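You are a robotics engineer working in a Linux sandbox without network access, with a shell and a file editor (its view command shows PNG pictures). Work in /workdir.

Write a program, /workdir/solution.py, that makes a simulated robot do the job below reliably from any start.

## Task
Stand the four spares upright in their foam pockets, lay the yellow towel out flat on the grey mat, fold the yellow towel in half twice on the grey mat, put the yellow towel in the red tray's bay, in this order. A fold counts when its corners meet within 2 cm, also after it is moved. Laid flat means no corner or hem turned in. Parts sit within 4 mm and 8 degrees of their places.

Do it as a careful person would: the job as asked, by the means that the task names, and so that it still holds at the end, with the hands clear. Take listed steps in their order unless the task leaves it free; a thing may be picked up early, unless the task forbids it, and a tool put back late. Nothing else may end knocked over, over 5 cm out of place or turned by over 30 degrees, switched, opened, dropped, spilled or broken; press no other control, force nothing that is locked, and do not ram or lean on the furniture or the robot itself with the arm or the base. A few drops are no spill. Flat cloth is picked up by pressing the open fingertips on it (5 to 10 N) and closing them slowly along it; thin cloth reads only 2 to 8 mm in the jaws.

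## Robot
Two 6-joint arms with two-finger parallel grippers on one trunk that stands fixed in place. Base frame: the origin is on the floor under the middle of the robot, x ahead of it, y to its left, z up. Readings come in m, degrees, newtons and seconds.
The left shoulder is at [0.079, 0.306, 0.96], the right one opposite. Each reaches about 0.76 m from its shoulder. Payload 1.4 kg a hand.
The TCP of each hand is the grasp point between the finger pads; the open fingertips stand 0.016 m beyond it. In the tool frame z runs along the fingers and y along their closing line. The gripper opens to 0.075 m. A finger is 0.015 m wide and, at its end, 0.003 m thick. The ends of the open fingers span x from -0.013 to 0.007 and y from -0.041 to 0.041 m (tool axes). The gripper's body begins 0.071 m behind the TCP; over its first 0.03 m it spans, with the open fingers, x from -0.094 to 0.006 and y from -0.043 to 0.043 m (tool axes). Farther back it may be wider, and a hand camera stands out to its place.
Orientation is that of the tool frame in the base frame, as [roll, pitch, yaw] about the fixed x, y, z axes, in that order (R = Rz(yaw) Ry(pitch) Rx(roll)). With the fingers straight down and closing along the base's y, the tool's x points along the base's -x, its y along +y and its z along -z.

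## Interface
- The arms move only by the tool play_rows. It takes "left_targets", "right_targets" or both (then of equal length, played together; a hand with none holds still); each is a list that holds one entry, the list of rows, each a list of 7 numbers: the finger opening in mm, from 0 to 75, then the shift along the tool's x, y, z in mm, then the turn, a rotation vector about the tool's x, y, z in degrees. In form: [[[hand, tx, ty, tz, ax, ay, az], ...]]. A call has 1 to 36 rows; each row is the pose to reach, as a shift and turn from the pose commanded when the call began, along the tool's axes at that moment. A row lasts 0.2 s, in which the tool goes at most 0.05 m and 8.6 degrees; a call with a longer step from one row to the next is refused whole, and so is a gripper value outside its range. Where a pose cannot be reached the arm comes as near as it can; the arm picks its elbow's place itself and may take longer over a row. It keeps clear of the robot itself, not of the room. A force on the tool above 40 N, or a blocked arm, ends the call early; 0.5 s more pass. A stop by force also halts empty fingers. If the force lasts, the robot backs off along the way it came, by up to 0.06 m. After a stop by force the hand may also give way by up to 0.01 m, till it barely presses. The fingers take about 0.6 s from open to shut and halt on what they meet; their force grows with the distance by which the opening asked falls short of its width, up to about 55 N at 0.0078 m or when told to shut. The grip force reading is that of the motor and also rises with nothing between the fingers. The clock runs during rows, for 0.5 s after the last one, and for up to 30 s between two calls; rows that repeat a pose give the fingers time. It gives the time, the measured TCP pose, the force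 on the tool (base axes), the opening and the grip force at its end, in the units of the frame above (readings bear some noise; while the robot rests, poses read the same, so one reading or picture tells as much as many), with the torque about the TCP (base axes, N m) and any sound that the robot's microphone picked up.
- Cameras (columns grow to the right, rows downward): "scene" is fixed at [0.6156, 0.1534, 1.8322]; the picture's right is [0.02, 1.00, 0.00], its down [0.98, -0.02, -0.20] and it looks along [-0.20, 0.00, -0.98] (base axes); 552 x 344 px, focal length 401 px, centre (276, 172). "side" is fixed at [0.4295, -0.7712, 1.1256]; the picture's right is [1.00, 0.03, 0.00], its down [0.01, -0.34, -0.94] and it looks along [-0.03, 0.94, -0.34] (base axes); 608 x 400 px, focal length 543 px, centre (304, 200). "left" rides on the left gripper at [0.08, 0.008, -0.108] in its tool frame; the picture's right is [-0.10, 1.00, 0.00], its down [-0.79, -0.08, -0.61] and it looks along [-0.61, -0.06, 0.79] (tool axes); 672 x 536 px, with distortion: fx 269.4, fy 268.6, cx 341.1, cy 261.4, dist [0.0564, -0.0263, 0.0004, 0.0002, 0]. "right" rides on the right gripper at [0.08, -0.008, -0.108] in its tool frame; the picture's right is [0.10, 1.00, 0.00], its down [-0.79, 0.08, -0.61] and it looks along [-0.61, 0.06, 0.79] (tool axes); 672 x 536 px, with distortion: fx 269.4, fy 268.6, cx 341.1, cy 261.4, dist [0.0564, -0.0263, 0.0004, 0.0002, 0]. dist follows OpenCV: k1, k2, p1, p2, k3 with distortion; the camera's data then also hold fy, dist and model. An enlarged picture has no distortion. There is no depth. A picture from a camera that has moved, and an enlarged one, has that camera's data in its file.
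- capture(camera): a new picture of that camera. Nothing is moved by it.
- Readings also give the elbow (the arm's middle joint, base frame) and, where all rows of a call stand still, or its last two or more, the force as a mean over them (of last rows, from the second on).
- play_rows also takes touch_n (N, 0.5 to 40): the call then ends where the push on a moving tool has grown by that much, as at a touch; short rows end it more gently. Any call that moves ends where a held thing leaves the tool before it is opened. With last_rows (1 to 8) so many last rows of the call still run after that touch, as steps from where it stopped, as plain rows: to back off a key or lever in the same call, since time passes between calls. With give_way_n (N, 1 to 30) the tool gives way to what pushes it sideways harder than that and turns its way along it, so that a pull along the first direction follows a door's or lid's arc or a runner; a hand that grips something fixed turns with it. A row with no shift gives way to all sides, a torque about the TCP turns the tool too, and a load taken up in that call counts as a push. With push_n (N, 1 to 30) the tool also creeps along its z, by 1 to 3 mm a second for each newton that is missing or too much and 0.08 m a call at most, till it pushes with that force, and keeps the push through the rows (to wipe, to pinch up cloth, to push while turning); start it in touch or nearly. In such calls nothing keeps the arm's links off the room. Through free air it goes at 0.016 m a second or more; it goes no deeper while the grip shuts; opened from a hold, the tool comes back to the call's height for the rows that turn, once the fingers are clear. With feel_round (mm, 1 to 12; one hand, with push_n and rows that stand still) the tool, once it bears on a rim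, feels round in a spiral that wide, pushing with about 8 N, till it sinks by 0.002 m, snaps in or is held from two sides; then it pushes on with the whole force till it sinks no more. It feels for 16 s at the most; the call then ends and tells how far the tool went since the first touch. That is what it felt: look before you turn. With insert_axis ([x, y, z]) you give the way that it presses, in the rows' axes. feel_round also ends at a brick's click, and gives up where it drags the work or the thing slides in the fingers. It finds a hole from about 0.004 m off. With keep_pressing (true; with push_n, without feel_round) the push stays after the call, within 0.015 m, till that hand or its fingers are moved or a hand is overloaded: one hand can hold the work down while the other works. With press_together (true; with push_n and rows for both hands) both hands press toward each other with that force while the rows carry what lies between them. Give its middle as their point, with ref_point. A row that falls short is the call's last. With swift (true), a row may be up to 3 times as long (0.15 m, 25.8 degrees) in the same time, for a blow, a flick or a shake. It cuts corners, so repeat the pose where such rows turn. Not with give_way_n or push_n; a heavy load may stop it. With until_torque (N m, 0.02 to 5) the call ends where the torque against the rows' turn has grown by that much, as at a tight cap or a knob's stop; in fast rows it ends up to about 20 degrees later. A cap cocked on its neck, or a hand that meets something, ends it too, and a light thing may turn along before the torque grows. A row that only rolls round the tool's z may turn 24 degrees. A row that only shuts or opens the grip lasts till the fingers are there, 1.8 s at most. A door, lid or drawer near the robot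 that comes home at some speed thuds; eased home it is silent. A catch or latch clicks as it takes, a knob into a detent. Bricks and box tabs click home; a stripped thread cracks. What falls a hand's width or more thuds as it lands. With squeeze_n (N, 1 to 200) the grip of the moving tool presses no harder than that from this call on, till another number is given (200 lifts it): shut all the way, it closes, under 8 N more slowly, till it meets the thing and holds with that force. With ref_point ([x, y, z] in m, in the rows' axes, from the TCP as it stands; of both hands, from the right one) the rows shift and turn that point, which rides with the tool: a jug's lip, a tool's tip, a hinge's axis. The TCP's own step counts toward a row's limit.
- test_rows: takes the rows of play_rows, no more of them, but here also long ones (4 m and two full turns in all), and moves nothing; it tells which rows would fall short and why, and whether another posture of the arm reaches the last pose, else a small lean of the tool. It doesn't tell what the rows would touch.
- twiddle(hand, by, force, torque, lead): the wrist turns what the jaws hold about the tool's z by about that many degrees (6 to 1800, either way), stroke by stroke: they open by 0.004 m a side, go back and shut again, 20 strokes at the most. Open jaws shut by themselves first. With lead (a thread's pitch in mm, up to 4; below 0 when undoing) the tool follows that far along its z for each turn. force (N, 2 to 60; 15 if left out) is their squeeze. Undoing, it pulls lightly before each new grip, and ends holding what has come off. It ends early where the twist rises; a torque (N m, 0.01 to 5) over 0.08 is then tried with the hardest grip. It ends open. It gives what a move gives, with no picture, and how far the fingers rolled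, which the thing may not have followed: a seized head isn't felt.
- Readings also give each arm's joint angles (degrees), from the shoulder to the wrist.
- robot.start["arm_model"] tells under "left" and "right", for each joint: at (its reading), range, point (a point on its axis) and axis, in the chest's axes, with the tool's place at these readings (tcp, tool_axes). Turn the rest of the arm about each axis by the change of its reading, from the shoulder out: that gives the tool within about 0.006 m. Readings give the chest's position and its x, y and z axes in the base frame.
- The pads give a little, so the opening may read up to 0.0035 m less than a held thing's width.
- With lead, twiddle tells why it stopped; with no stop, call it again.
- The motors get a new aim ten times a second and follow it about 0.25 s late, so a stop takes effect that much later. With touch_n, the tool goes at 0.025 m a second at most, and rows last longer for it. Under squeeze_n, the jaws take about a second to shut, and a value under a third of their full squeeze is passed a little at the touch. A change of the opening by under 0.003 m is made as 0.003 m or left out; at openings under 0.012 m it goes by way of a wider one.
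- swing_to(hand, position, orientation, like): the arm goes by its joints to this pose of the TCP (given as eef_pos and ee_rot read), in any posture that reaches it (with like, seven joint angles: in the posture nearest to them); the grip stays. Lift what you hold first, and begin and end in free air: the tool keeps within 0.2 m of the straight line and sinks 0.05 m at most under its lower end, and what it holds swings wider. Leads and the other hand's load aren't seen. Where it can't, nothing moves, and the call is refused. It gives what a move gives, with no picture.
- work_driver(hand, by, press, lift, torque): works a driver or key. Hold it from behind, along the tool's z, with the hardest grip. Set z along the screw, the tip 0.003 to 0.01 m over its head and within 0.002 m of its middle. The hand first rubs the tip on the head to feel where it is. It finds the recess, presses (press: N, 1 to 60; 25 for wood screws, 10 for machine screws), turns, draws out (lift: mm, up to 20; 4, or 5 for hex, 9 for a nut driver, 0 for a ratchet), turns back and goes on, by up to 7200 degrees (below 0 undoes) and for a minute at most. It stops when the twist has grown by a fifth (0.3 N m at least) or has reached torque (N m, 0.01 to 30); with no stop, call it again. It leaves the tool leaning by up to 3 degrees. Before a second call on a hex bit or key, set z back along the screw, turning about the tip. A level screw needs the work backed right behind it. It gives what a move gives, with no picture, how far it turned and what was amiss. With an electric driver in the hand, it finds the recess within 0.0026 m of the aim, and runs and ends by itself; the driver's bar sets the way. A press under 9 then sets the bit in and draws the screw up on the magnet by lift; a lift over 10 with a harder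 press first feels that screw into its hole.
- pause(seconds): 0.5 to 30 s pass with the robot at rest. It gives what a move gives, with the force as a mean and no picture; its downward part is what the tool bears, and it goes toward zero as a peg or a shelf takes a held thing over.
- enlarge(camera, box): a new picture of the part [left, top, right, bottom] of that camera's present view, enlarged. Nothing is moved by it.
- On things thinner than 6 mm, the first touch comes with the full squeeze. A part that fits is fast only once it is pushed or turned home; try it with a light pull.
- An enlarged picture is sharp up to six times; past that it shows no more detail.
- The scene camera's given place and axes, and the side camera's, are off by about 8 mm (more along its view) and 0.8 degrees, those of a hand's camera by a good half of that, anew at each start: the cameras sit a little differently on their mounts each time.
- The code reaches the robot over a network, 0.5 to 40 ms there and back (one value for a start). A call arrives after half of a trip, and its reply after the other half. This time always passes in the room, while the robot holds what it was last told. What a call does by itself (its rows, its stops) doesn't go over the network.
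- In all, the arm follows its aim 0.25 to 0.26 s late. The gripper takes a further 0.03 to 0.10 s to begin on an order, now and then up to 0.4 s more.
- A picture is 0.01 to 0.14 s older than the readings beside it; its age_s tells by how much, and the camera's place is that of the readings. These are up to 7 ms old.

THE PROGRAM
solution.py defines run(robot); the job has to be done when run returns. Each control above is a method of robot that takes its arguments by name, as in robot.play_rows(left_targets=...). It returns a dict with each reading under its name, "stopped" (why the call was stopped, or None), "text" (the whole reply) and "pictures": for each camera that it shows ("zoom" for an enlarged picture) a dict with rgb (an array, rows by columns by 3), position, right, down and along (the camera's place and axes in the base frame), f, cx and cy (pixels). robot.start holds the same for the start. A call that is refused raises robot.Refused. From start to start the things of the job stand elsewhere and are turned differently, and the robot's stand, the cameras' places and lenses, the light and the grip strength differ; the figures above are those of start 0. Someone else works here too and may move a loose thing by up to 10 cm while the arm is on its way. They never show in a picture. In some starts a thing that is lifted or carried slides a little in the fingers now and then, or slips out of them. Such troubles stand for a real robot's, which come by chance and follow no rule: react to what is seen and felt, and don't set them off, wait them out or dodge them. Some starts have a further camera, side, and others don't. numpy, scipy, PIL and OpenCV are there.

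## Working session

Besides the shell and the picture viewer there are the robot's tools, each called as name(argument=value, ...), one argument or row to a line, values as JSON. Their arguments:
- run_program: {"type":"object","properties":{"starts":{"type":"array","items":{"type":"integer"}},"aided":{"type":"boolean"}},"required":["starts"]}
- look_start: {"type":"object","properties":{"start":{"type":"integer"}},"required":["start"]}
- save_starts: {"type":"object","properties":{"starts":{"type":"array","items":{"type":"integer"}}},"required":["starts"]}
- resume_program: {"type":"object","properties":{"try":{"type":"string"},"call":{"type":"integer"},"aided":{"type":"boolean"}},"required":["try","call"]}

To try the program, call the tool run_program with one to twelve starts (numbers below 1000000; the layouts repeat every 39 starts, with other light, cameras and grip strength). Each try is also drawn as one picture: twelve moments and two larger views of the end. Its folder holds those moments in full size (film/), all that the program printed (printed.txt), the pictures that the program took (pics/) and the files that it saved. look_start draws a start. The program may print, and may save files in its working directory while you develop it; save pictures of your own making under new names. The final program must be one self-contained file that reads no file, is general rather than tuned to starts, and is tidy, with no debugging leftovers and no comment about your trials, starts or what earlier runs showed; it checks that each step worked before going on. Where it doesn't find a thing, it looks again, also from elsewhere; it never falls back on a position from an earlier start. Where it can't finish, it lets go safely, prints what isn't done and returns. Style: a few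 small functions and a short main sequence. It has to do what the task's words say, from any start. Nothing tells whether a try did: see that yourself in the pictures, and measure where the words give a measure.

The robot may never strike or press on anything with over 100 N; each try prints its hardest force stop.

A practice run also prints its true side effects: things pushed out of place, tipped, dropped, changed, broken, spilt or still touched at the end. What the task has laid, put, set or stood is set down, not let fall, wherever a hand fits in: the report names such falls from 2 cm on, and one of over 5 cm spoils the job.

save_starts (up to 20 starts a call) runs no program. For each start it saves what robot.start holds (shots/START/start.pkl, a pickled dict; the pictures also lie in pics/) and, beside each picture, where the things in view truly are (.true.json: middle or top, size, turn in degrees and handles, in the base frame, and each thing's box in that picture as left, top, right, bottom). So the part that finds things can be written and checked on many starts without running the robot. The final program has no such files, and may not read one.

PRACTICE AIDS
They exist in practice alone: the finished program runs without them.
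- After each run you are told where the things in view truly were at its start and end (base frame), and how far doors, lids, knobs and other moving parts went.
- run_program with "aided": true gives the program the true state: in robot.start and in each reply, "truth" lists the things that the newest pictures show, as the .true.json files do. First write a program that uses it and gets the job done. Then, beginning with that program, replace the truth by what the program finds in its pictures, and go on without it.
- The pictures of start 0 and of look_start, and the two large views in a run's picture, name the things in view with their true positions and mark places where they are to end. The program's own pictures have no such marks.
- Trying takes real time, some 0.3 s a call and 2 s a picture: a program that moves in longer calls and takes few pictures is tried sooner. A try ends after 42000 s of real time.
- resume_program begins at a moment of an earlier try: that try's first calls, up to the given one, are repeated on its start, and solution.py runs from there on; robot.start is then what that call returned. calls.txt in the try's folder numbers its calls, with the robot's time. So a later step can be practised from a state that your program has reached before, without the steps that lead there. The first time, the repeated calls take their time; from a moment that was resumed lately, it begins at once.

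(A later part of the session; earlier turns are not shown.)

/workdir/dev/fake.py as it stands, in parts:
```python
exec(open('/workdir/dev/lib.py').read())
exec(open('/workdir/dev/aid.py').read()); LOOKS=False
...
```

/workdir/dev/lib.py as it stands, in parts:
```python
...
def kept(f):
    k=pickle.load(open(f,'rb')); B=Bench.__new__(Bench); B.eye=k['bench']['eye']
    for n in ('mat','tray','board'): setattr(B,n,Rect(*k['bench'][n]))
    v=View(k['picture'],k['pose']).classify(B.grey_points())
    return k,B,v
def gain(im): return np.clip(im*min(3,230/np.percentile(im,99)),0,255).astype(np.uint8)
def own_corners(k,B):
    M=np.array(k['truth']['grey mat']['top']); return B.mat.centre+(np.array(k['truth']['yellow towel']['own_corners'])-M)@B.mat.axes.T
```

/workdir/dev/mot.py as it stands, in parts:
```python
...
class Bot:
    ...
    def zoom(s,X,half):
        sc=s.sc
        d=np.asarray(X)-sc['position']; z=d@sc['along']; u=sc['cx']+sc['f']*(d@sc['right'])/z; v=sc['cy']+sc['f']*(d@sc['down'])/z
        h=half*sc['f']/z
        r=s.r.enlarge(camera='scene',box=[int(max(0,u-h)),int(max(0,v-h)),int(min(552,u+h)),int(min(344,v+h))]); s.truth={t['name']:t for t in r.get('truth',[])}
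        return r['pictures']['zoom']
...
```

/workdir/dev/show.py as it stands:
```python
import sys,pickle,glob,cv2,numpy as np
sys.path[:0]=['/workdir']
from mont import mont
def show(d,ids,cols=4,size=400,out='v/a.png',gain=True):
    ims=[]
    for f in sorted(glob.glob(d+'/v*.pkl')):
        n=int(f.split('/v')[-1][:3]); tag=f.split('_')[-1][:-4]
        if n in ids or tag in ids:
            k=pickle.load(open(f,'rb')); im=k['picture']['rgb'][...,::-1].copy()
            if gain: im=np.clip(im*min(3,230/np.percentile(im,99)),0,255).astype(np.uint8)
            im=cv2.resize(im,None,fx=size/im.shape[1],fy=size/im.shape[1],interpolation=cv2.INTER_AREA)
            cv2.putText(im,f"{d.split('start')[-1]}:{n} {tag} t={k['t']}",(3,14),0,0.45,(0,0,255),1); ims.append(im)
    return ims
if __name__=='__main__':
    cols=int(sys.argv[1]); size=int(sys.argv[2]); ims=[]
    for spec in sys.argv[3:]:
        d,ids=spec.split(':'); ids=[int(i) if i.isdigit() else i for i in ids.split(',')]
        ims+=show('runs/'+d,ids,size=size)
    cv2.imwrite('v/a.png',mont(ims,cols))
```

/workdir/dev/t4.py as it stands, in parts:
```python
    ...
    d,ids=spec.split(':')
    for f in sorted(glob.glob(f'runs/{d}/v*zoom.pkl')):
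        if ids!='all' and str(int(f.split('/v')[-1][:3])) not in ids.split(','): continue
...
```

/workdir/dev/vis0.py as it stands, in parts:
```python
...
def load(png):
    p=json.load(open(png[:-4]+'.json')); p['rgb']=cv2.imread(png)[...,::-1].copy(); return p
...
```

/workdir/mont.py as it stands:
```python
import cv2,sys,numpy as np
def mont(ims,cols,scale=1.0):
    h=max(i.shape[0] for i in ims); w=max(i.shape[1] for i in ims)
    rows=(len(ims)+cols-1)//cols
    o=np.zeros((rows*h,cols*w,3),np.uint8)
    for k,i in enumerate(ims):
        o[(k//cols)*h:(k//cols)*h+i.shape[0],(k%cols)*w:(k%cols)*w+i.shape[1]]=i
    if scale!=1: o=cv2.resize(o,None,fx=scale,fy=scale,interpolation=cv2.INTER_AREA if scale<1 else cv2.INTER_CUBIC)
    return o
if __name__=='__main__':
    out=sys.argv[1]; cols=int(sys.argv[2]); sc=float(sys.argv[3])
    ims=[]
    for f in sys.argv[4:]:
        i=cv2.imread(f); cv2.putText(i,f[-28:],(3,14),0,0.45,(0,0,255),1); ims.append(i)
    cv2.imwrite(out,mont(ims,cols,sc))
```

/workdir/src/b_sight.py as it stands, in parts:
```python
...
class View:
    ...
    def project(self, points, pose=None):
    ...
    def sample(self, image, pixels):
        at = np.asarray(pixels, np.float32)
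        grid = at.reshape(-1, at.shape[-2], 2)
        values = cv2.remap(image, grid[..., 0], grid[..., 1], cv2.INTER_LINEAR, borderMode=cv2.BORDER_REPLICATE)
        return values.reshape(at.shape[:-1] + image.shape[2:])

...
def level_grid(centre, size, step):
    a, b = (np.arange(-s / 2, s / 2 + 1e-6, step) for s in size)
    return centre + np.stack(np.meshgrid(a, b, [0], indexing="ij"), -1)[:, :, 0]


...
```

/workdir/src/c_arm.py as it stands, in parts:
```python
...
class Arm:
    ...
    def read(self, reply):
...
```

```bash
cd /workdir; cat > dev/lg.sh <<'E'
for d in "$@"; do echo "== $d"; grep -E "^(TOWEL|STOP|SHORT|TROUBLE|END|flat|stretch)" runs/$d/log.txt | awk '/^stretch/{s=$0;next} {if(s){print s;s=""} print}' | sed -E 's/TRUE \[\[.*\]\] //; s/d01,12,23,30,02,13=/d=/' | cut -c1-150 | uniq; done
E
sh dev/lg.sh 012_start6 012_start9 012_start16 012_start7
```

```text
== 012_start6
TOWEL 5 20.1 box [158. 252.] at [-50. -37.] yaw 17.3 area 0.242 open 0.26 d=[109, 149, 214, 43, 238, 72]
flat? [0.158  0.2518] 17.3 0.242 0.092 -0.0708 [-0.0726 -0.0358  0.003 ]
TOWEL 9 52.2 box [149. 179.] at [43. 10.] yaw -8.3 area 0.181 open 0.26 d=[90, 245, 6, 261, 260, 243]
TOWEL 11 69.2 box [149. 181.] at [43. 11.] yaw -8.3 area 0.181 open 0.26 d=[90, 245, 6, 261, 261, 243]
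stretch 0.474 0.469
TOWEL 15 105.9 box [220. 405.] at [29. 15.] yaw -5.2 area 0.546 open 0.59 d=[209, 354, 272, 343, 460, 145]
stretch 0.368 0.354
TOWEL 21 146.4 box [277. 376.] at [57. -9.] yaw 7.1 area 0.925 open 0.93 d=[250, 378, 277, 342, 452, 439]
flat? [0.2772 0.3758] 7.1 0.925 0.0312 -0.0099 [ 0.0344 -0.0081  0.003 ]
stretch 0.367 0.356
TOWEL 30 186.6 box [280. 379.] at [16. -4.] yaw 0.7 area 1.010 open 1.0 d=[275, 373, 274, 376, 465, 464]
flat? [0.2801 0.3792] 0.7 1.01 0.0079 -0.0673 [-0.0066 -0.0029  0.003 ]
TOWEL 41 211.0 box [135. 299.] at [ 82. -15.] yaw 1.1 area 0.289 open 0.49 d=[12, 375, 21, 361, 363, 373]
TOWEL 42 227.7 box [148. 386.] at [88. -5.] yaw 3.6 area 0.505 open 0.5 d=[33, 378, 5, 363, 364, 377]
TOWEL 48 254.3 box [144. 159.] at [ 97. -96.] yaw 8.2 area 0.160 open 0.26 d=[34, 40, 12, 13, 14, 28]
TOWEL 49 264.4 box [157. 200.] at [  95. -120.] yaw 2.3 area 0.273 open 0.28 d=[33, 40, 24, 23, 7, 30]
TOWEL 54 286.6 box [118. 134.] at [  97. -329.] yaw 41.1 area 0.069 open 0.12 d=[17, 44, 31, 18, 26, 29]
TOWEL 56 300.5 box [170. 198.] at [  17. -336.] yaw 1.7 area 0.278 open 0.28 d=[25, 58, 35, 18, 35, 40]
== 012_start9
TOWEL 5 18.5 box [155. 247.] at [-43. -36.] yaw 19.9 area 0.236 open 0.26 d=[109, 149, 214, 43, 238, 72]
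flat? [0.1553 0.2471] 19.9 0.236 0.1023 -0.0785 [-0.1073 -0.0424  0.003 ]
TOWEL 9 48.0 box [152. 139.] at [135.  74.] yaw 13.3 area 0.144 open 0.23 d=[139, 108, 88, 166, 221, 28]
stretch 0.48 0.46
TOWEL 13 90.3 box [189. 440.] at [68.  1.] yaw 0.1 area 0.401 open 0.43 d=[224, 340, 190, 281, 449, 153]
stretch 0.373 0.357
TOWEL 19 133.8 box [278. 374.] at [102.  -0.] yaw 5.6 area 0.885 open 0.88 d=[278, 351, 189, 378, 430, 431]
flat? [0.2779 0.374 ] 5.6 0.885 0.0383 0.012 [ 0.0377 -0.0069  0.003 ]
stretch 0.36 0.347
TOWEL 28 175.1 box [279. 377.] at [71.  9.] yaw -1.1 area 1.002 open 0.99 d=[268, 375, 276, 369, 464, 458]
flat? [0.2794 0.377 ] -1.1 1.002 0.0103 -0.0109 [0.0068 0.0028 0.003 ]
TOWEL 39 197.1 box [137. 318.] at [138. -20.] yaw -0.7 area 0.338 open 0.5 d=[13, 360, 16, 372, 365, 367]
TOWEL 40 209.7 box [142. 383.] at [142.   8.] yaw 1.7 area 0.508 open 0.54 d=[1, 368, 8, 375, 367, 376]
TOWEL 46 237.6 box [149. 110.] at [149. -38.] yaw -2.4 area 0.110 open 0.27 d=[12, 42, 12, 41, 30, 53]
TOWEL 48 252.4 box [148. 199.] at [148. -92.] yaw -1.9 area 0.268 open 0.28 d=[33, 24, 12, 21, 10, 17]
TOWEL 53 274.0 box [38. 57.] at [  86. -331.] yaw 21.9 area 0.014 open 0.11 d=[15, 28, 22, 49, 31, 50]
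TOWEL 55 288.9 box [149. 183.] at [  15. -339.] yaw -6.2 area 0.244 open 0.25 d=[13, 26, 16, 29, 14, 42]
== 012_start16
TOWEL 5 21.1 box [152. 254.] at [-42. -35.] yaw 16.6 area 0.238 open 0.26 d=[109, 149, 214, 43, 238, 72]
flat? [0.1517 0.254 ] 16.6 0.238 0.0951 -0.0814 [-0.0721 -0.0384  0.003 ]
TOWEL 10 50.8 box [166. 275.] at [142.  96.] yaw -25.3 area 0.249 open 0.24 d=[93, 132, 109, 171, 209, 145]
stretch 0.478 0.462
TOWEL 14 95.5 box [200. 346.] at [107.  11.] yaw -37.1 area 0.395 open 0.45 d=[264, 171, 254, 302, 433, 153]
stretch 0.279 0.259
TOWEL 18 136.1 box [148. 371.] at [  80. -133.] yaw 42.7 area 0.314 open 0.3 d=[218, 109, 132, 227, 323, 49]
stretch 0.473 0.461
TOWEL 23 176.7 box [261. 364.] at [130.  -5.] yaw 24.1 area 0.542 open 0.58 d=[273, 343, 210, 250, 447, 171]
stretch 0.365 0.353
TOWEL 29 211.5 box [279. 379.] at [54.  9.] yaw 1.0 area 0.998 open 0.99 d=[276, 365, 265, 376, 462, 455]
flat? [0.2785 0.379 ] 1.0 0.998 0.0157 -0.0292 [0.0241 0.0054 0.003 ]
stretch 0.364 0.347
TOWEL 38 254.0 box [281. 381.] at [28.  4.] yaw -1.3 area 1.013 open 1.0 d=[276, 376, 275, 373, 466, 464]
flat? [0.2808 0.3806] -1.3 1.013 0.0079 -0.0512 [-0.0019 -0.0002  0.003 ]
END the towel is not in the fingers
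== 012_start7
TOWEL 5 20.3 box [152. 254.] at [-43. -35.] yaw 16.3 area 0.237 open 0.26 d=[109, 149, 214, 43, 238, 72]
flat? [0.1522 0.2543] 16.3 0.237 0.0943 -0.0803 [ 0.0251 -0.0251  0.003 ]
TOWEL 10 47.0 box [149. 280.] at [41. 61.] yaw -39.4 area 0.242 open 0.23 d=[150, 108, 171, 162, 257, 115]
stretch 0.446 0.426
TOWEL 14 89.9 box [218. 323.] at [  2. -30.] yaw -39.0 area 0.423 open 0.45 d=[228, 182, 249, 288, 368, 104]
stretch 0.288 0.264
TOWEL 18 138.6 box [ 81. 282.] at [   7. -121.] yaw 42.1 area 0.146 open 0.28 d=[173, 167, 53, 307, 294, 205]
stretch 0.442 0.428
TOWEL 22 179.8 box [210. 425.] at [-55.  -4.] yaw -11.2 area 0.547 open 0.57 d=[272, 319, 246, 339, 435, 95]
stretch 0.338 0.323
TOWEL 28 222.4 box [282. 378.] at [-59. -16.] yaw -2.0 area 0.992 open 1.0 d=[274, 355, 272, 376, 457, 456]
flat? [0.282  0.3783] -2.0 0.992 0.0127 -0.0225 [ 0.0088 -0.0066  0.003 ]
stretch 0.363 0.352
TOWEL 37 264.8 box [280. 379.] at [-65.  -4.] yaw -0.3 area 1.002 open 1.0 d=[267, 375, 276, 370, 460, 462]
flat? [0.2804 0.3789] -0.3 1.002 0.0129 -0.019 [0.0032 0.006  0.003 ]
stretch 0.363 0.347
TOWEL 46 307.1 box [281. 382.] at [-59. -10.] yaw 3.0 area 1.005 open 1.0 d=[274, 369, 273, 377, 465, 461]
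flat? [0.2808 0.3821] 3.0 1.005 0.009 -0.0204 [ 0.0088 -0.0003  0.003 ]
stretch 0.377 0.363
TOWEL 55 346.9 box [282. 381.] at [-74.  -3.] yaw -1.1 area 1.014 open 1.0 d=[275, 378, 276, 372, 464, 467]
flat? [0.282  0.3811] -1.1 1.014 0.0075 -0.0096 [-0.0055  0.0066  0.003 ]
STOP stopped in row 4 (left hand): the force on the tool passed its limit at 40 N (the readings are from after the 
TOWEL 66 370.9 box [121. 379.] at [-11.   7.] yaw -0.7 area 0.322 open 0.44 d=[13, 355, 16, 378, 366, 366]
TOWEL 68 384.0 box [157. 382.] at [9. 2.] yaw -4.5 area 0.540 open 0.57 d=[51, 357, 37, 379, 369, 370]
END the towel's hem cannot be reached
```

```bash
cd /workdir; python dev/show.py 5 335 012_start6:zoom 012_start9:zoom
```

```text
(no output)
```

View /workdir/v/a.png

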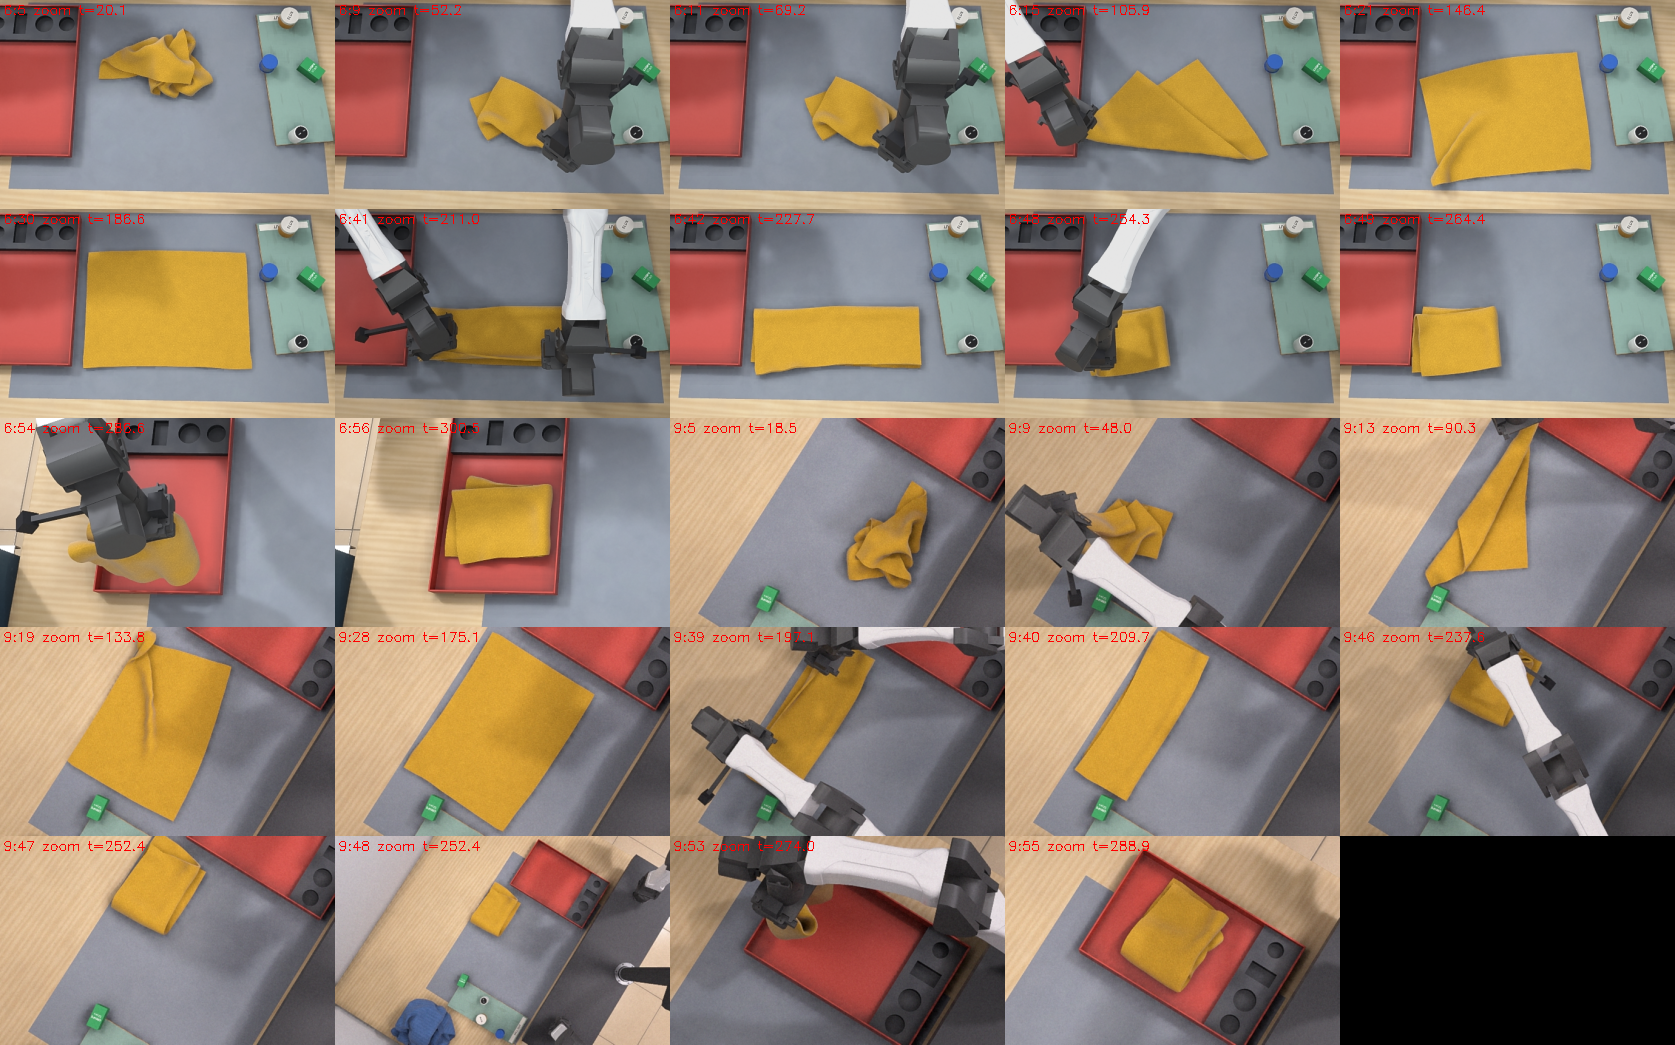

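```bash
cd /workdir; for d in 19 2 14 17; do echo == $d;  grep -E "^(TOWEL|STOP|SHORT|TROUBLE|END|stretch)" runs/012_start$d/log.txt | awk '/^stretch/{s=$3;next} {if(s){print "span",s;s=""} print}' | sed -E 's/box .* area/a/; s/TRUE \[\[.*\]\] //; s/ d01,12,23,30,02,13=.*//; s/open //' | cut -c1-70 | uniq | tr '\n' ';'; echo; done
```

```text
== 19
TOWEL 5 18.4 a 0.236 0.26;TOWEL 9 52.5 a 0.173 0.27;span 0.431;TOWEL 13 92.0 a 0.474 0.49;span 0.458;TOWEL 17 134.9 a 0.288 0.34;span 0.47;TOWEL 21 180.2 a 0.419 0.44;span 0.451;TOWEL 25 219.2 a 0.267 0.31;span 0.453;TOWEL 29 255.3 a 0.561 0.57;span 0.347;TOWEL 35 293.4 a 0.386 0.41;TOWEL 39 324.9 a 0.278 0.3;span 0.412;TOWEL 43 360.9 a 0.521 0.53;span 0.342;TOWEL 49 397.7 a 0.405 0.42;TOWEL 53 424.1 a 0.248 0.34;span 0.435;TOWEL 57 469.0 a 0.520 0.53;span 0.337;TOWEL 63 523.2 a 0.562 0.58;TOWEL 67 557.4 a 0.272 0.28;span 0.443;TOWEL 71 599.6 a 0.425 0.49;SHORT left ['row 14 (row 14: joint 6 at its end (1 is at the shoulder);span 0.344;SHORT right ["row 1 (row 1: the arm can't take that pose from this pos;TOWEL 77 647.6 a 0.363 0.39;TOWEL 81 673.5 a 0.194 0.22;TOWEL 83 687.4 a 0.194 0.22;TOWEL 85 701.6 a 0.195 0.22;TROUBLE the hand did not get to the towel's hem;END the towel could not be laid flat;
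== 2
TOWEL 5 22.1 a 0.238 0.26;TOWEL 9 53.3 a 0.194 0.25;TOWEL 10 54.9 a 0.193 0.26;TOWEL 11 56.4 a 0.193 0.26;TROUBLE the towel's hem cannot be reached;TOWEL 12 69.9 a 0.272 0.29;TOWEL 16 96.9 a 0.155 0.26;TOWEL 17 99.0 a 0.155 0.26;TOWEL 18 101.1 a 0.155 0.26;TROUBLE the towel's hem cannot be reached;TOWEL 19 115.1 a 0.276 0.3;TOWEL 23 150.2 a 0.274 0.33;span 0.444;TOWEL 27 188.3 a 0.563 0.58;span 0.371;TOWEL 31 222.1 a 0.225 0.27;span 0.427;TOWEL 35 258.9 a 0.568 0.59;span 0.368;TOWEL 39 302.0 a 0.229 0.29;span 0.421;TOWEL 43 338.3 a 0.483 0.55;span 0.373;TROUBLE no long side of the towel was found;TOWEL 47 389.1 a 0.298 0.32;TOWEL 51 422.2 a 0.196 0.3;span 0.387;TOWEL 55 460.3 a 0.602 0.66;span 0.415;TOWEL 59 499.7 a 0.130 0.19;span 0.408;TOWEL 63 539.2 a 0.410 0.44;span 0.36;TOWEL 69 575.0 a 0.399 0.42;TOWEL 73 606.1 a 0.436 0.52;span 0.452;TOWEL 77 645.9 a 0.497 0.54;span 0.32;END the towel could not be laid flat;
== 14
TOWEL 5 21.3 a 0.240 0.26;TOWEL 9 45.2 a 0.282 0.24;STOP stopped in row 24 (right hand): the force on the tool passed its ;STOP stopped in row 29 (right hand): the arm was blocked; the commande;TOWEL 11 64.3 a 0.283 0.24;STOP stopped in row 7 (right hand): the force on the tool passed its l;SHORT right ['row 35 (row 35: joint 4 at its end (1 is at the shoulder;TOWEL 13 82.0 a 0.284 0.24;STOP stopped in row 27 (right hand): the arm was blocked (hand on some;TROUBLE the hand did not get to the towel's hem;STOP stopped in row 29 (right hand): the arm was blocked (hand on some;TOWEL 15 114.4 a 0.198 0.22;TOWEL 19 147.4 a 0.318 0.25;STOP stopped in row 21 (right hand): the force on the tool passed its ;SHORT right ['row 1 (row 1: the arm is stretched; short by 0.023 m and;STOP stopped in row 27 (right hand): the arm was blocked (hand on some;TOWEL 21 165.8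 a 0.312 0.25;STOP stopped in row 28 (right hand): the arm was blocked (hand on some;TOWEL 23 179.7 a 0.313 0.24;TROUBLE the hand did not get to the towel's hem;STOP stopped in row 28 (right hand): the arm was blocked (hand on some;TOWEL 25 206.2 a 0.297 0.31;TROUBLE the hand did not get to the towel's hem;TOWEL 27 220.2 a 0.297 0.31;TROUBLE the hand did not get to the towel's hem;TOWEL 29 236.8 a 0.296 0.31;TOWEL 34 264.3 a 0.201 0.18;TOWEL 36 267.6 a 0.201 0.18;TOWEL 38 270.5 a 0.202 0.18;TROUBLE the towel's hem cannot be reached;END the towel could not be laid flat;
== 17
TOWEL 5 19.8 a 0.230 0.26;TOWEL 9 51.6 a 0.290 0.32;span 0.446;TOWEL 13 84.9 a 0.504 0.52;span 0.345;TOWEL 19 120.3 a 0.388 0.41;TOWEL 23 158.1 a 0.151 0.33;span 0.475;TOWEL 28 197.7 a 0.542 0.55;span 0.351;TOWEL 34 238.6 a 0.368 0.39;TOWEL 38 280.7 a 0.124 0.35;span 0.41;TOWEL 43 320.5 a 0.612 0.62;span 0.379;TOWEL 47 360.6 a 0.272 0.31;span 0.41;TOWEL 52 398.4 a 0.648 0.65;span 0.376;TOWEL 56 449.8 a 0.177 0.33;span 0.448;TOWEL 60 485.7 a 0.526 0.56;span 0.35;TOWEL 66 524.5 a 0.432 0.46;TOWEL 70 550.2 a 0.288 0.31;span 0.464;TOWEL 75 587.9 a 0.351 0.38;span 0.339;TOWEL 81 634.1 a 0.859 0.87;TOWEL 85 669.0 a 0.142 0.35;span 0.468;TOWEL 89 709.9 a 0.417 0.45;SHORT left ['row 31 (row 31: the arm would meet the other arm; short b;SHORT left ['row 3 (row 3: the arm would meet the other arm; short by ;SHORT right ['row 1 (row 1: joint 6 at its end (1 is at the shoulder);;span 0.234;SHORT left ['row 1 (row 1: the arm would meet the other arm; short by ;span 0.215;SHORT left ['row 1 (row 1: the arm would meet the other arm; short by ;SHORT right ['row 1 (row 1: the arm would meet the other arm; short by;SHORT left ['row 1 (row 1: the arm would meet the other arm; short by ;TOWEL 93 735.1 a 0.382 0.45;SHORT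 left ['row 1 (row 1: the arm would meet the other arm; short by ;TOWEL 95 738.7 a 0.377 0.45;SHORT left ['row 1 (row 1: the arm would meet the other arm; short by ;TOWEL 97 741.9 a 0.377 0.45;SHORT left ['row 1 (row 1: the arm would meet the other arm; short by ;TROUBLE the hand did not get to the towel's hem;SHORT left ['row 1 (row 1: the arm would meet the other arm; short by ;SHORT right ['row 1 (row 1: the arm would meet the other arm; short by;END the towel could not be laid flat;
```

```bash
cd /workdir; python dev/show.py 7 240 012_start2:zoom 012_start17:zoom
```

```text
(no output)
```

View /workdir/v/a.png

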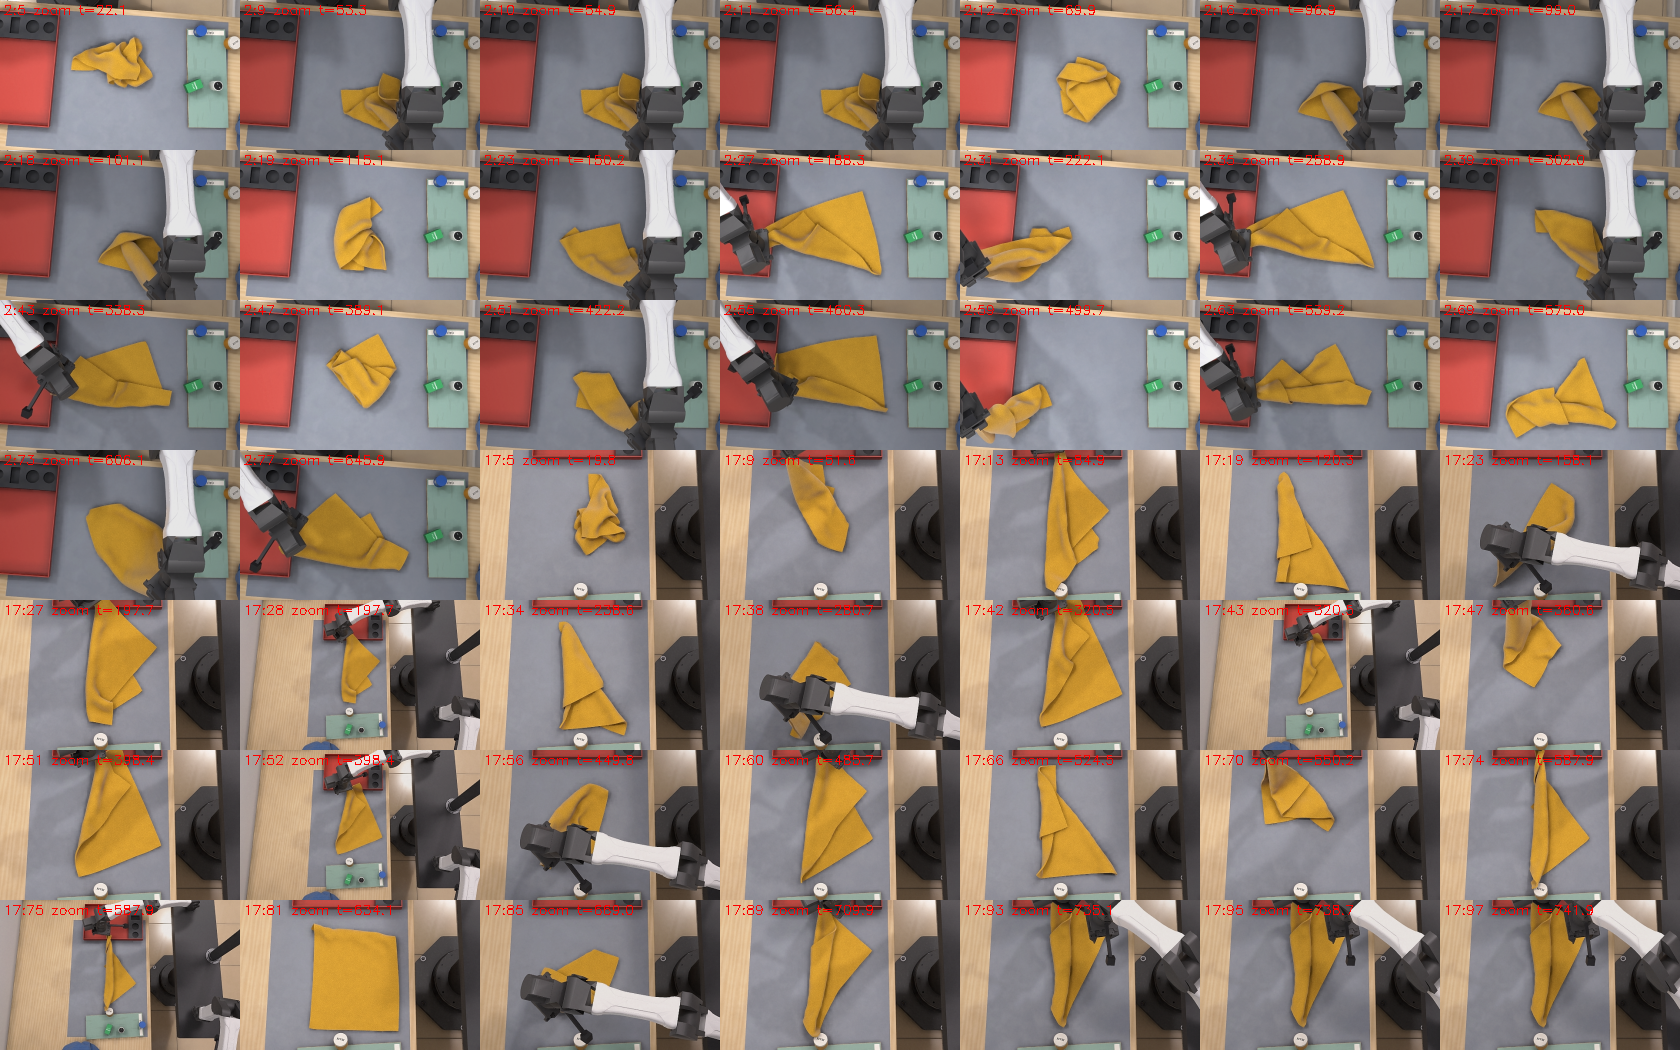

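```bash
cd /workdir; cat > dev/top.py <<'E'
exec(open('/workdir/dev/lib.py').read())
def top(f,size=330,marks=True,span=0.52,centre=None):
    k,B,v=kept(f); c=B.mat.centre.copy(); c[0]=max(0.32,c[0]-0.205)+0.14; c[2]=TABLE+0.004
    if centre is not None: c=centre(B)
    h=int(size*0.72); g=level_grid(c,(span*0.72,span),span/size)[:h,:size]
    im=gain(v.sample(v.rgb,v.project(g))[...,::-1]).copy()
    px=lambda p:(int((p[1]-g[0,0,1])/span*size),int((p[0]-g[0,0,0])/span*size))
    if marks and k['truth']:
        for i,p in enumerate(own_corners(k,B)): cv2.circle(im,px(p),2,(255,0,0),-1); cv2.putText(im,str(i),(px(p)[0]+3,px(p)[1]-2),0,0.4,(255,0,0),1)
    for hd,a in k['arms'].items():
        if a['width']<0.02: cv2.circle(im,px(a['pose'][0]),3,(0,0,255),-1)
    cv2.putText(im,f.split('start')[-1].split('_')[0],(3,12),0,0.45,(255,255,255),1)
    return im
if __name__=='__main__':
    ims=[]
    for spec in sys.argv[3:]:
        d,ids=spec.split(':')
        for f in sorted(glob.glob(f'runs/{d}/v*zoom.pkl')):
            if ids=='all' or str(int(f.split('/v')[-1][:3])) in ids.split(','): ims.append(top(f,int(sys.argv[2])))
    cv2.imwrite('v/a.png',mont(ims,int(sys.argv[1])))
E
python dev/top.py 6 280 012_start17:9,13,19,23,27,34,56,60,66,70,74,81 012_start19:25,29,35,39,43,49,53,57,63,67,71,77 012_start16:18,23,29 012_start7:18,22,28 012_start6:11,15,21 012_start9:9,13,19
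```

```text
(no output)
```

View /workdir/v/a.png

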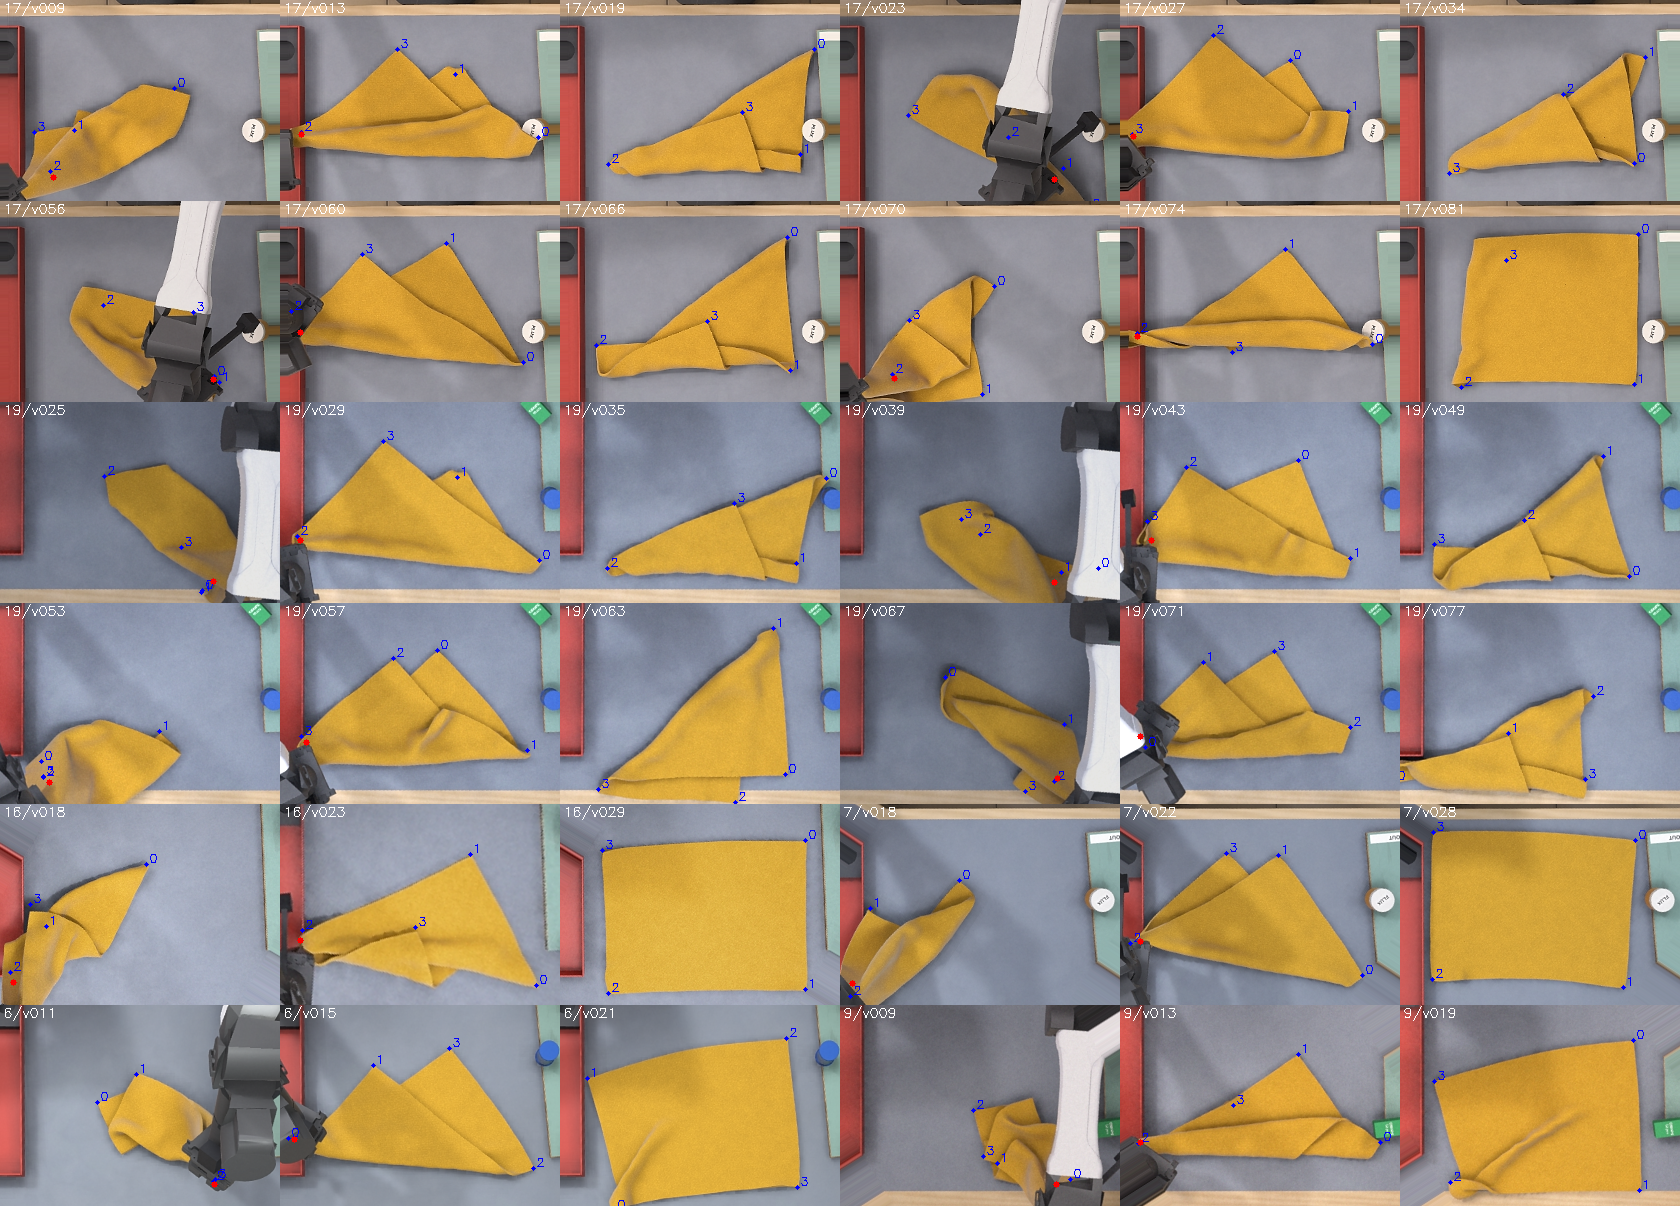

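```bash
cd /workdir; for d in 6 9 7; do echo == $d; grep -E "^TOWEL" runs/012_start$d/log.txt | tail -7 | sed -E 's/ area.*TRUE//; s/ open.*//' | cut -c1-170; done; grep -n -B6 -A3 "STOP" runs/012_start14/log.txt | head -24 | cut -c1-210;  grep -n -B5 -A3 "STOP" runs/012_start7/log.txt | cut -c1-210; tail -12 runs/012_start16/log.txt | cut -c1-200; python - <<'E'
import json
for k in range(26): print(k, [round(x,2) for x in json.load(open(f'/workdir/shots/{k}/pics/000_scene.json'))['position']],end='; ')
E
```

```text
== 6
TOWEL 30 186.6 box [280. 379.] at [16. -4.] yaw 0.7 [[-115, -194, 3], [160, -187, 6], [153, 186, 3], [-121, 182, 3]]
TOWEL 41 211.0 box [135. 299.] at [ 82. -15.] yaw 1.1 [[139, -178, 21], [139, -190, 3], [150, 185, 3], [129, 183, 24]]
TOWEL 42 227.7 box [148. 386.] at [88. -5.] yaw 3.6 [[175, -179, 14], [146, -194, 3], [151, 184, 3], [146, 183, 14]]
TOWEL 48 254.3 box [144. 159.] at [ 97. -96.] yaw 8.2 [[177, -179, 9], [147, -194, 3], [175, -165, 44], [166, -173, 52]]
TOWEL 49 264.4 box [157. 200.] at [  95. -120.] yaw 2.3 [[171, -188, 3], [141, -202, 3], [178, -188, 13], [170, -211, 12]]
TOWEL 54 286.6 box [118. 134.] at [  97. -329.] yaw 41.1 [[109, -399, 86], [92, -403, 100], [133, -387, 80], [118, -414, 83]]
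TOWEL 56 300.5 box [170. 198.] at [  17. -336.] yaw 1.7 [[74, -418, 7], [49, -420, 7], [103, -398, 11], [88, -430, 7]]
== 9
TOWEL 28 175.1 box [279. 377.] at [71.  9.] yaw -1.1 [[212, 194, 11], [-56, 199, 9], [-68, -176, 3], [208, -175, 5]]
TOWEL 39 197.1 box [137. 318.] at [138. -20.] yaw -0.7 [[207, 196, 3], [195, 191, 26], [188, -169, 15], [202, -176, 3]]
TOWEL 40 209.7 box [142. 383.] at [142.   8.] yaw 1.7 [[207, 196, 5], [206, 197, 15], [214, -171, 19], [213, -179, 4]]
TOWEL 46 237.6 box [149. 110.] at [149. -38.] yaw -2.4 [[214, -130, 44], [212, -118, 52], [216, -160, 15], [211, -171, 4]]
TOWEL 48 252.4 box [148. 199.] at [148. -92.] yaw -1.9 [[212, -158, 26], [216, -191, 11], [211, -168, 8], [205, -178, 4]]
TOWEL 53 274.0 box [38. 57.] at [  86. -331.] yaw 21.9 [[114, -394, 79], [106, -407, 61], [83, -391, 67], [69, -374, 50]]
TOWEL 55 288.9 box [149. 183.] at [  15. -339.] yaw -6.2 [[72, -420, 18], [79, -431, 7], [61, -412, 8], [50, -401, 7]]
== 7
TOWEL 22 179.8 box [210. 425.] at [-55.  -4.] yaw -11.2 [[67, 190, 4], [-156, 34, 11], [6, -241, 63], [-161, -61, 14]]
TOWEL 28 222.4 box [282. 378.] at [-59. -16.] yaw -2.0 [[-184, 178, 3], [89, 155, 3], [73, -200, 8], [-199, -198, 15]]
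TOWEL 37 264.8 box [280. 379.] at [-65.  -4.] yaw -0.3 [[74, 178, 9], [-193, 185, 5], [-202, -190, 3], [74, -192, 3]]
TOWEL 46 307.1 box [281. 382.] at [-59. -10.] yaw 3.0 [[-203, 173, 3], [71, 180, 9], [89, -189, 8], [-184, -204, 3]]
TOWEL 55 346.9 box [282. 381.] at [-74.  -3.] yaw -1.1 [[70, 179, 7], [-205, 189, 3], [-213, -189, 3], [63, -193, 7]]
TOWEL 66 370.9 box [121. 379.] at [-11.   7.] yaw -0.7 [[53, 185, 2], [47, 174, 18], [45, -181, 20], [33, -192, 3]]
TOWEL 68 384.0 box [157. 382.] at [9. 2.] yaw -4.5 [[53, 186, 3], [102, 172, 12], [69, -183, 15], [33, -192, 3]]
35-   t=45.2 right p=[ 0.1129 -0.5136  0.9793] e=[-0.3 -0.1 -0.7] r=[ 0.7 -0.3  0.5] tilt=1 F=[-1.5  2.3 -1.5] w=0.0751 g=0.1 dq=[-0.3  0.6 -0.3  0.3 -0.5 -0.8]
36-   view 9 zoom
37-TOWEL 9 45.2 box [123. 334.] at [177.  76.] yaw -28.1 area 0.282 TRUE [[62, -54, 3], [109, -57, 26], [201, 132, 240], [149, 157, 3]] open 0.24 d01,12,23,30,02,13=[47, 210, 58, 229, 232, 218]
38-pinch plan right [0.4553 0.184  0.735 ] [0.7608 0.649  0.    ] inf
39-pinch plan right [0.4693 0.1835 0.735 ] [0.0353 0.9994 0.    ] 1.02
40-pinch plan right [0.457  0.1979 0.735 ] [ 0.9924 -0.1228  0.    ] 0.85
41:STOP stopped in row 24 (right hand): the force on the tool passed its limit at 41 N (the readings are from after th
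42-   t=50.9 right p=[ 0.4183 -0.3839  0.9356] e=[ -45.2 -581.1  123.5] r=[-36.   27.1 -74.2] tilt=11 F=[1.2 1.9 7. ] w=0.0348 g=0.0 dq=[-54.2 -36.6  30.8  41.5  28.5  13.5]
43-   look right 111 d [ 4.   8.5 -1.1] [0.3 0.1 0.8] sd [2.5 1.9 2.3]
44-   view 10 right
45-   t=56.8 right p=[0.5018 0.1846 0.7724] e=[ 38.3 -12.5  10.2] r=[ 1.7 -2.3 -3.3] tilt=43 F=[-6.4 -6.6  0.8] w=0.0352 g=0.1 dq=[-3.1  1.2 -3.4 -0.5  0.5 -0.1]
46-   t=58.1 right p=[0.4951 0.1847 0.7685] e=[ 31.6 -12.4   6.4] r=[ 0.8 -1.7 -2.3] tilt=42 F=[ 3.3  3.4 -1.1] w=0.0352 g=0.1 dq=[-2.7  1.4 -3.5  0.6  0.3 -0.8]
47:STOP stopped in row 29 (right hand): the arm was blocked; the commanded pose is now the measured one
48-   t=64.3 right p=[ 0.4682 -0.3999  0.9811] e=[355.  113.6   1.1] r=[ -3.8 -44.4  59.9] tilt=42 F=[-10.4  -1.6   5.3] w=0.0352 g=0.3 dq=[ 49.6  14.7  -9.  -33.6 -33.5  -4.7]
49-   view 11 zoom
50-TOWEL 11 64.3 box [123. 335.] at [178.  77.] yaw -28.1 area 0.283 TRUE [[62, -54, 3], [109, -57, 26], [200, 133, 240], [149, 157, 3]] open 0.24 d01,12,23,30,02,13=[47, 210, 56, 229, 233, 218]
51-pinch plan right [0.4555 0.1839 0.735 ] [0.7606 0.6492 0.    ] inf
52-pinch plan right [0.4695 0.1832 0.735 ] [0.0448 0.999  0.    ] 0.85
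53-pinch plan right [0.4571 0.1978 0.735 ] [ 0.9936 -0.1128  0.    ] 0.85
54:STOP stopped in row 7 (right hand): the force on the tool passed its limit at 47 N (the readings are from after the
55-   t=66.5 right p=[ 0.5177 -0.2988  0.9312] e=[  47.9 -488.5  119. ] r=[-4.  19.4 -3.7] tilt=22 F=[ 6.5  5.9 -2.6] w=0.0352 g=0.1 dq=[-57.1 -43.6  44.7   7.6 -30.  -45.7]
56-   look right 4 d [0. 0. 0.] [-0.  0.  0.] sd [2.7 2.9 2.7]
57-   view 12 right
--
367-   view 57 right
368-   t=356.7 left p=[0.3384 0.3659 0.7538] e=[-2.7 -1.4 -3.2] r=[-0.1  0.5 -0.5] tilt=6 F=[-0.9 -0.3  2. ] w=0.035 g=0.1 dq=[ 0.2  0.5  0.3 -0.3 -0.1 -0.3]
369-   t=356.7 right p=[0.3318 0.0192 0.754 ] e=[-2.1 -1.9 -3. ] r=[-0.2  0.2 -0.1] tilt=6 F=[-1.  -0.1  2.2] w=0.0354 g=0.0 dq=[ 0.1  0.   0.7 -0.4 -0.   0.2]
370-   t=357.4 left p=[0.3435 0.3674 0.7561] e=[ 2.3  0.1 -0.8] r=[ 0.  -0.3 -0.2] tilt=7 F=[ 0.8 -0.4 -3.4] w=0.035 g=0.0 dq=[-0.   0.4 -0.2 -0.5 -0.  -0.2]
371-   t=357.4 right p=[0.3336 0.0202 0.7555] e=[-0.4 -1.  -1.5] r=[-0.2  0.  -0. ] tilt=6 F=[-2.4 -3.1  0.6] w=0.0354 g=0.1 dq=[-0.   0.1  0.2 -0.1  0.1  0. ]
372:STOP stopped in row 4 (left hand): the force on the tool passed its limit at 40 N (the readings are from after the 
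373-   t=358.6 left p=[0.3387 0.367  0.7424] e=[-2.4 -0.3  5.4] r=[0.  0.7 0.1] tilt=6 F=[-1.4 -2.1  5.1] w=0.035 g=0.4 dq=[ 0.1 -1.2 -0.4  2.3  0.1  0.2]
374-   t=358.6 right p=[0.3315 0.0177 0.739 ] e=[-2.4 -3.4  2. ] r=[-0.6  0.5  0.1] tilt=6 F=[ 0.1 -1.7  0.6] w=0.0354 g=0.1 dq=[-0.  -0.3  0.2  0.9 -0.  -0.1]
375-   look left 123 d [-0.3  1.4  0.9] [ 0.1 -0.2  0.8] sd [0.5 0.5 1.3]
   view 41 left
   look right 93 d [ 1.2 -0.3 -0.2] [-0.1 -0.2 -0. ] sd [1.3 0.2 0.7]
   view 42 right
   t=269.9 left p=[0.336  0.3801 0.7378] e=[4.6 1.  0.8] r=[ 0.1 -0.3 -0.1] tilt=7 F=[-2.4 -1.4 12.6] w=0.0044 g=36.6 dq=[-0.1  0.4 -0.9  0.2  0.  -0.2]
   t=269.9 right p=[0.3224 0.039  0.7329] e=[-2.7  5.3 -4. ] r=[1.5 0.9 0. ] tilt=6 F=[ 0.6 -1.7  3.2] w=0.0 g=42.3 dq=[ 0.   0.2  0.3 -1.3 -1.6  0.1]
   t=271.5 left p=[0.3385 0.3796 0.7697] e=[ 2.5 -0.5  1.9] r=[-0.  -0.6 -0.4] tilt=7 F=[ 0.6  0.2 -2.5] w=0.0022 g=56.7 dq=[ 0.1 -0.4  0.  -0.2 -0.1 -0.3]
   t=271.5 right p=[0.323  0.037  0.7613] e=[ 0.6 -2.  -1.7] r=[-0.1  0.2  0.1] tilt=6 F=[ 0.3 -1.6 -1.4] w=0.0 g=42.7 dq=[-0.2  0.1  0.3 -0.2 -0.1 -0.4]
   look left 116 d [-2.  -0.9 -1. ] [ 0.   0.4 -0.3] sd [1.2 0.2 0.9]
   view 43 left
   look right 41 d [-0.9 -1.1 -0.8] [-0.3  0.2 -0. ] sd [1.3 0.3 1. ]
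   view 44 right
END the towel is not in the fingers
0 [0.62, 0.15, 1.83]; 1 [0.48, 0.43, 1.79]; 2 [0.49, 0.18, 1.85]; 3 [0.69, 0.12, 1.81]; 4 [0.49, 0.19, 1.83]; 5 [0.26, 0.01, 1.84]; 6 [0.71, 0.16, 1.79]; 7 [0.39, 0.01, 1.81]; 8 [0.33, 0.02, 1.84]; 9 [0.27, 0.17, 2.19]; 10 [0.47, 0.31, 1.83]; 11 [0.27, 0.04, 1.86]; 12 [0.48, 0.4, 1.78]; 13 [0.65, 0.35, 1.77]; 14 [0.29, -0.01, 1.83]; 15 [0.53, 0.1, 1.85]; 16 [0.22, 0.01, 1.81]; 17 [0.45, 0.35, 2.18]; 18 [0.67, 0.18, 1.82]; 19 [0.2, 0.07, 2.18]; 20 [0.48, 0.17, 1.82]; 21 [0.68, -0.23, 2.09]; 22 [0.56, 0.33, 2.16]; 23 [0.56, 0.26, 1.83]; 24 [0.43, 0.2, 1.85]; 25 [0.56, 0.27, 1.8]; 
```

```bash
cd /workdir; python dev/show.py 5 335 012_start6:39,40,44,45,47,51,52,53,55 012_start9:37,38,42,43,45,50,51,52,54 012_start7:64,65
```

```text
(no output)
```

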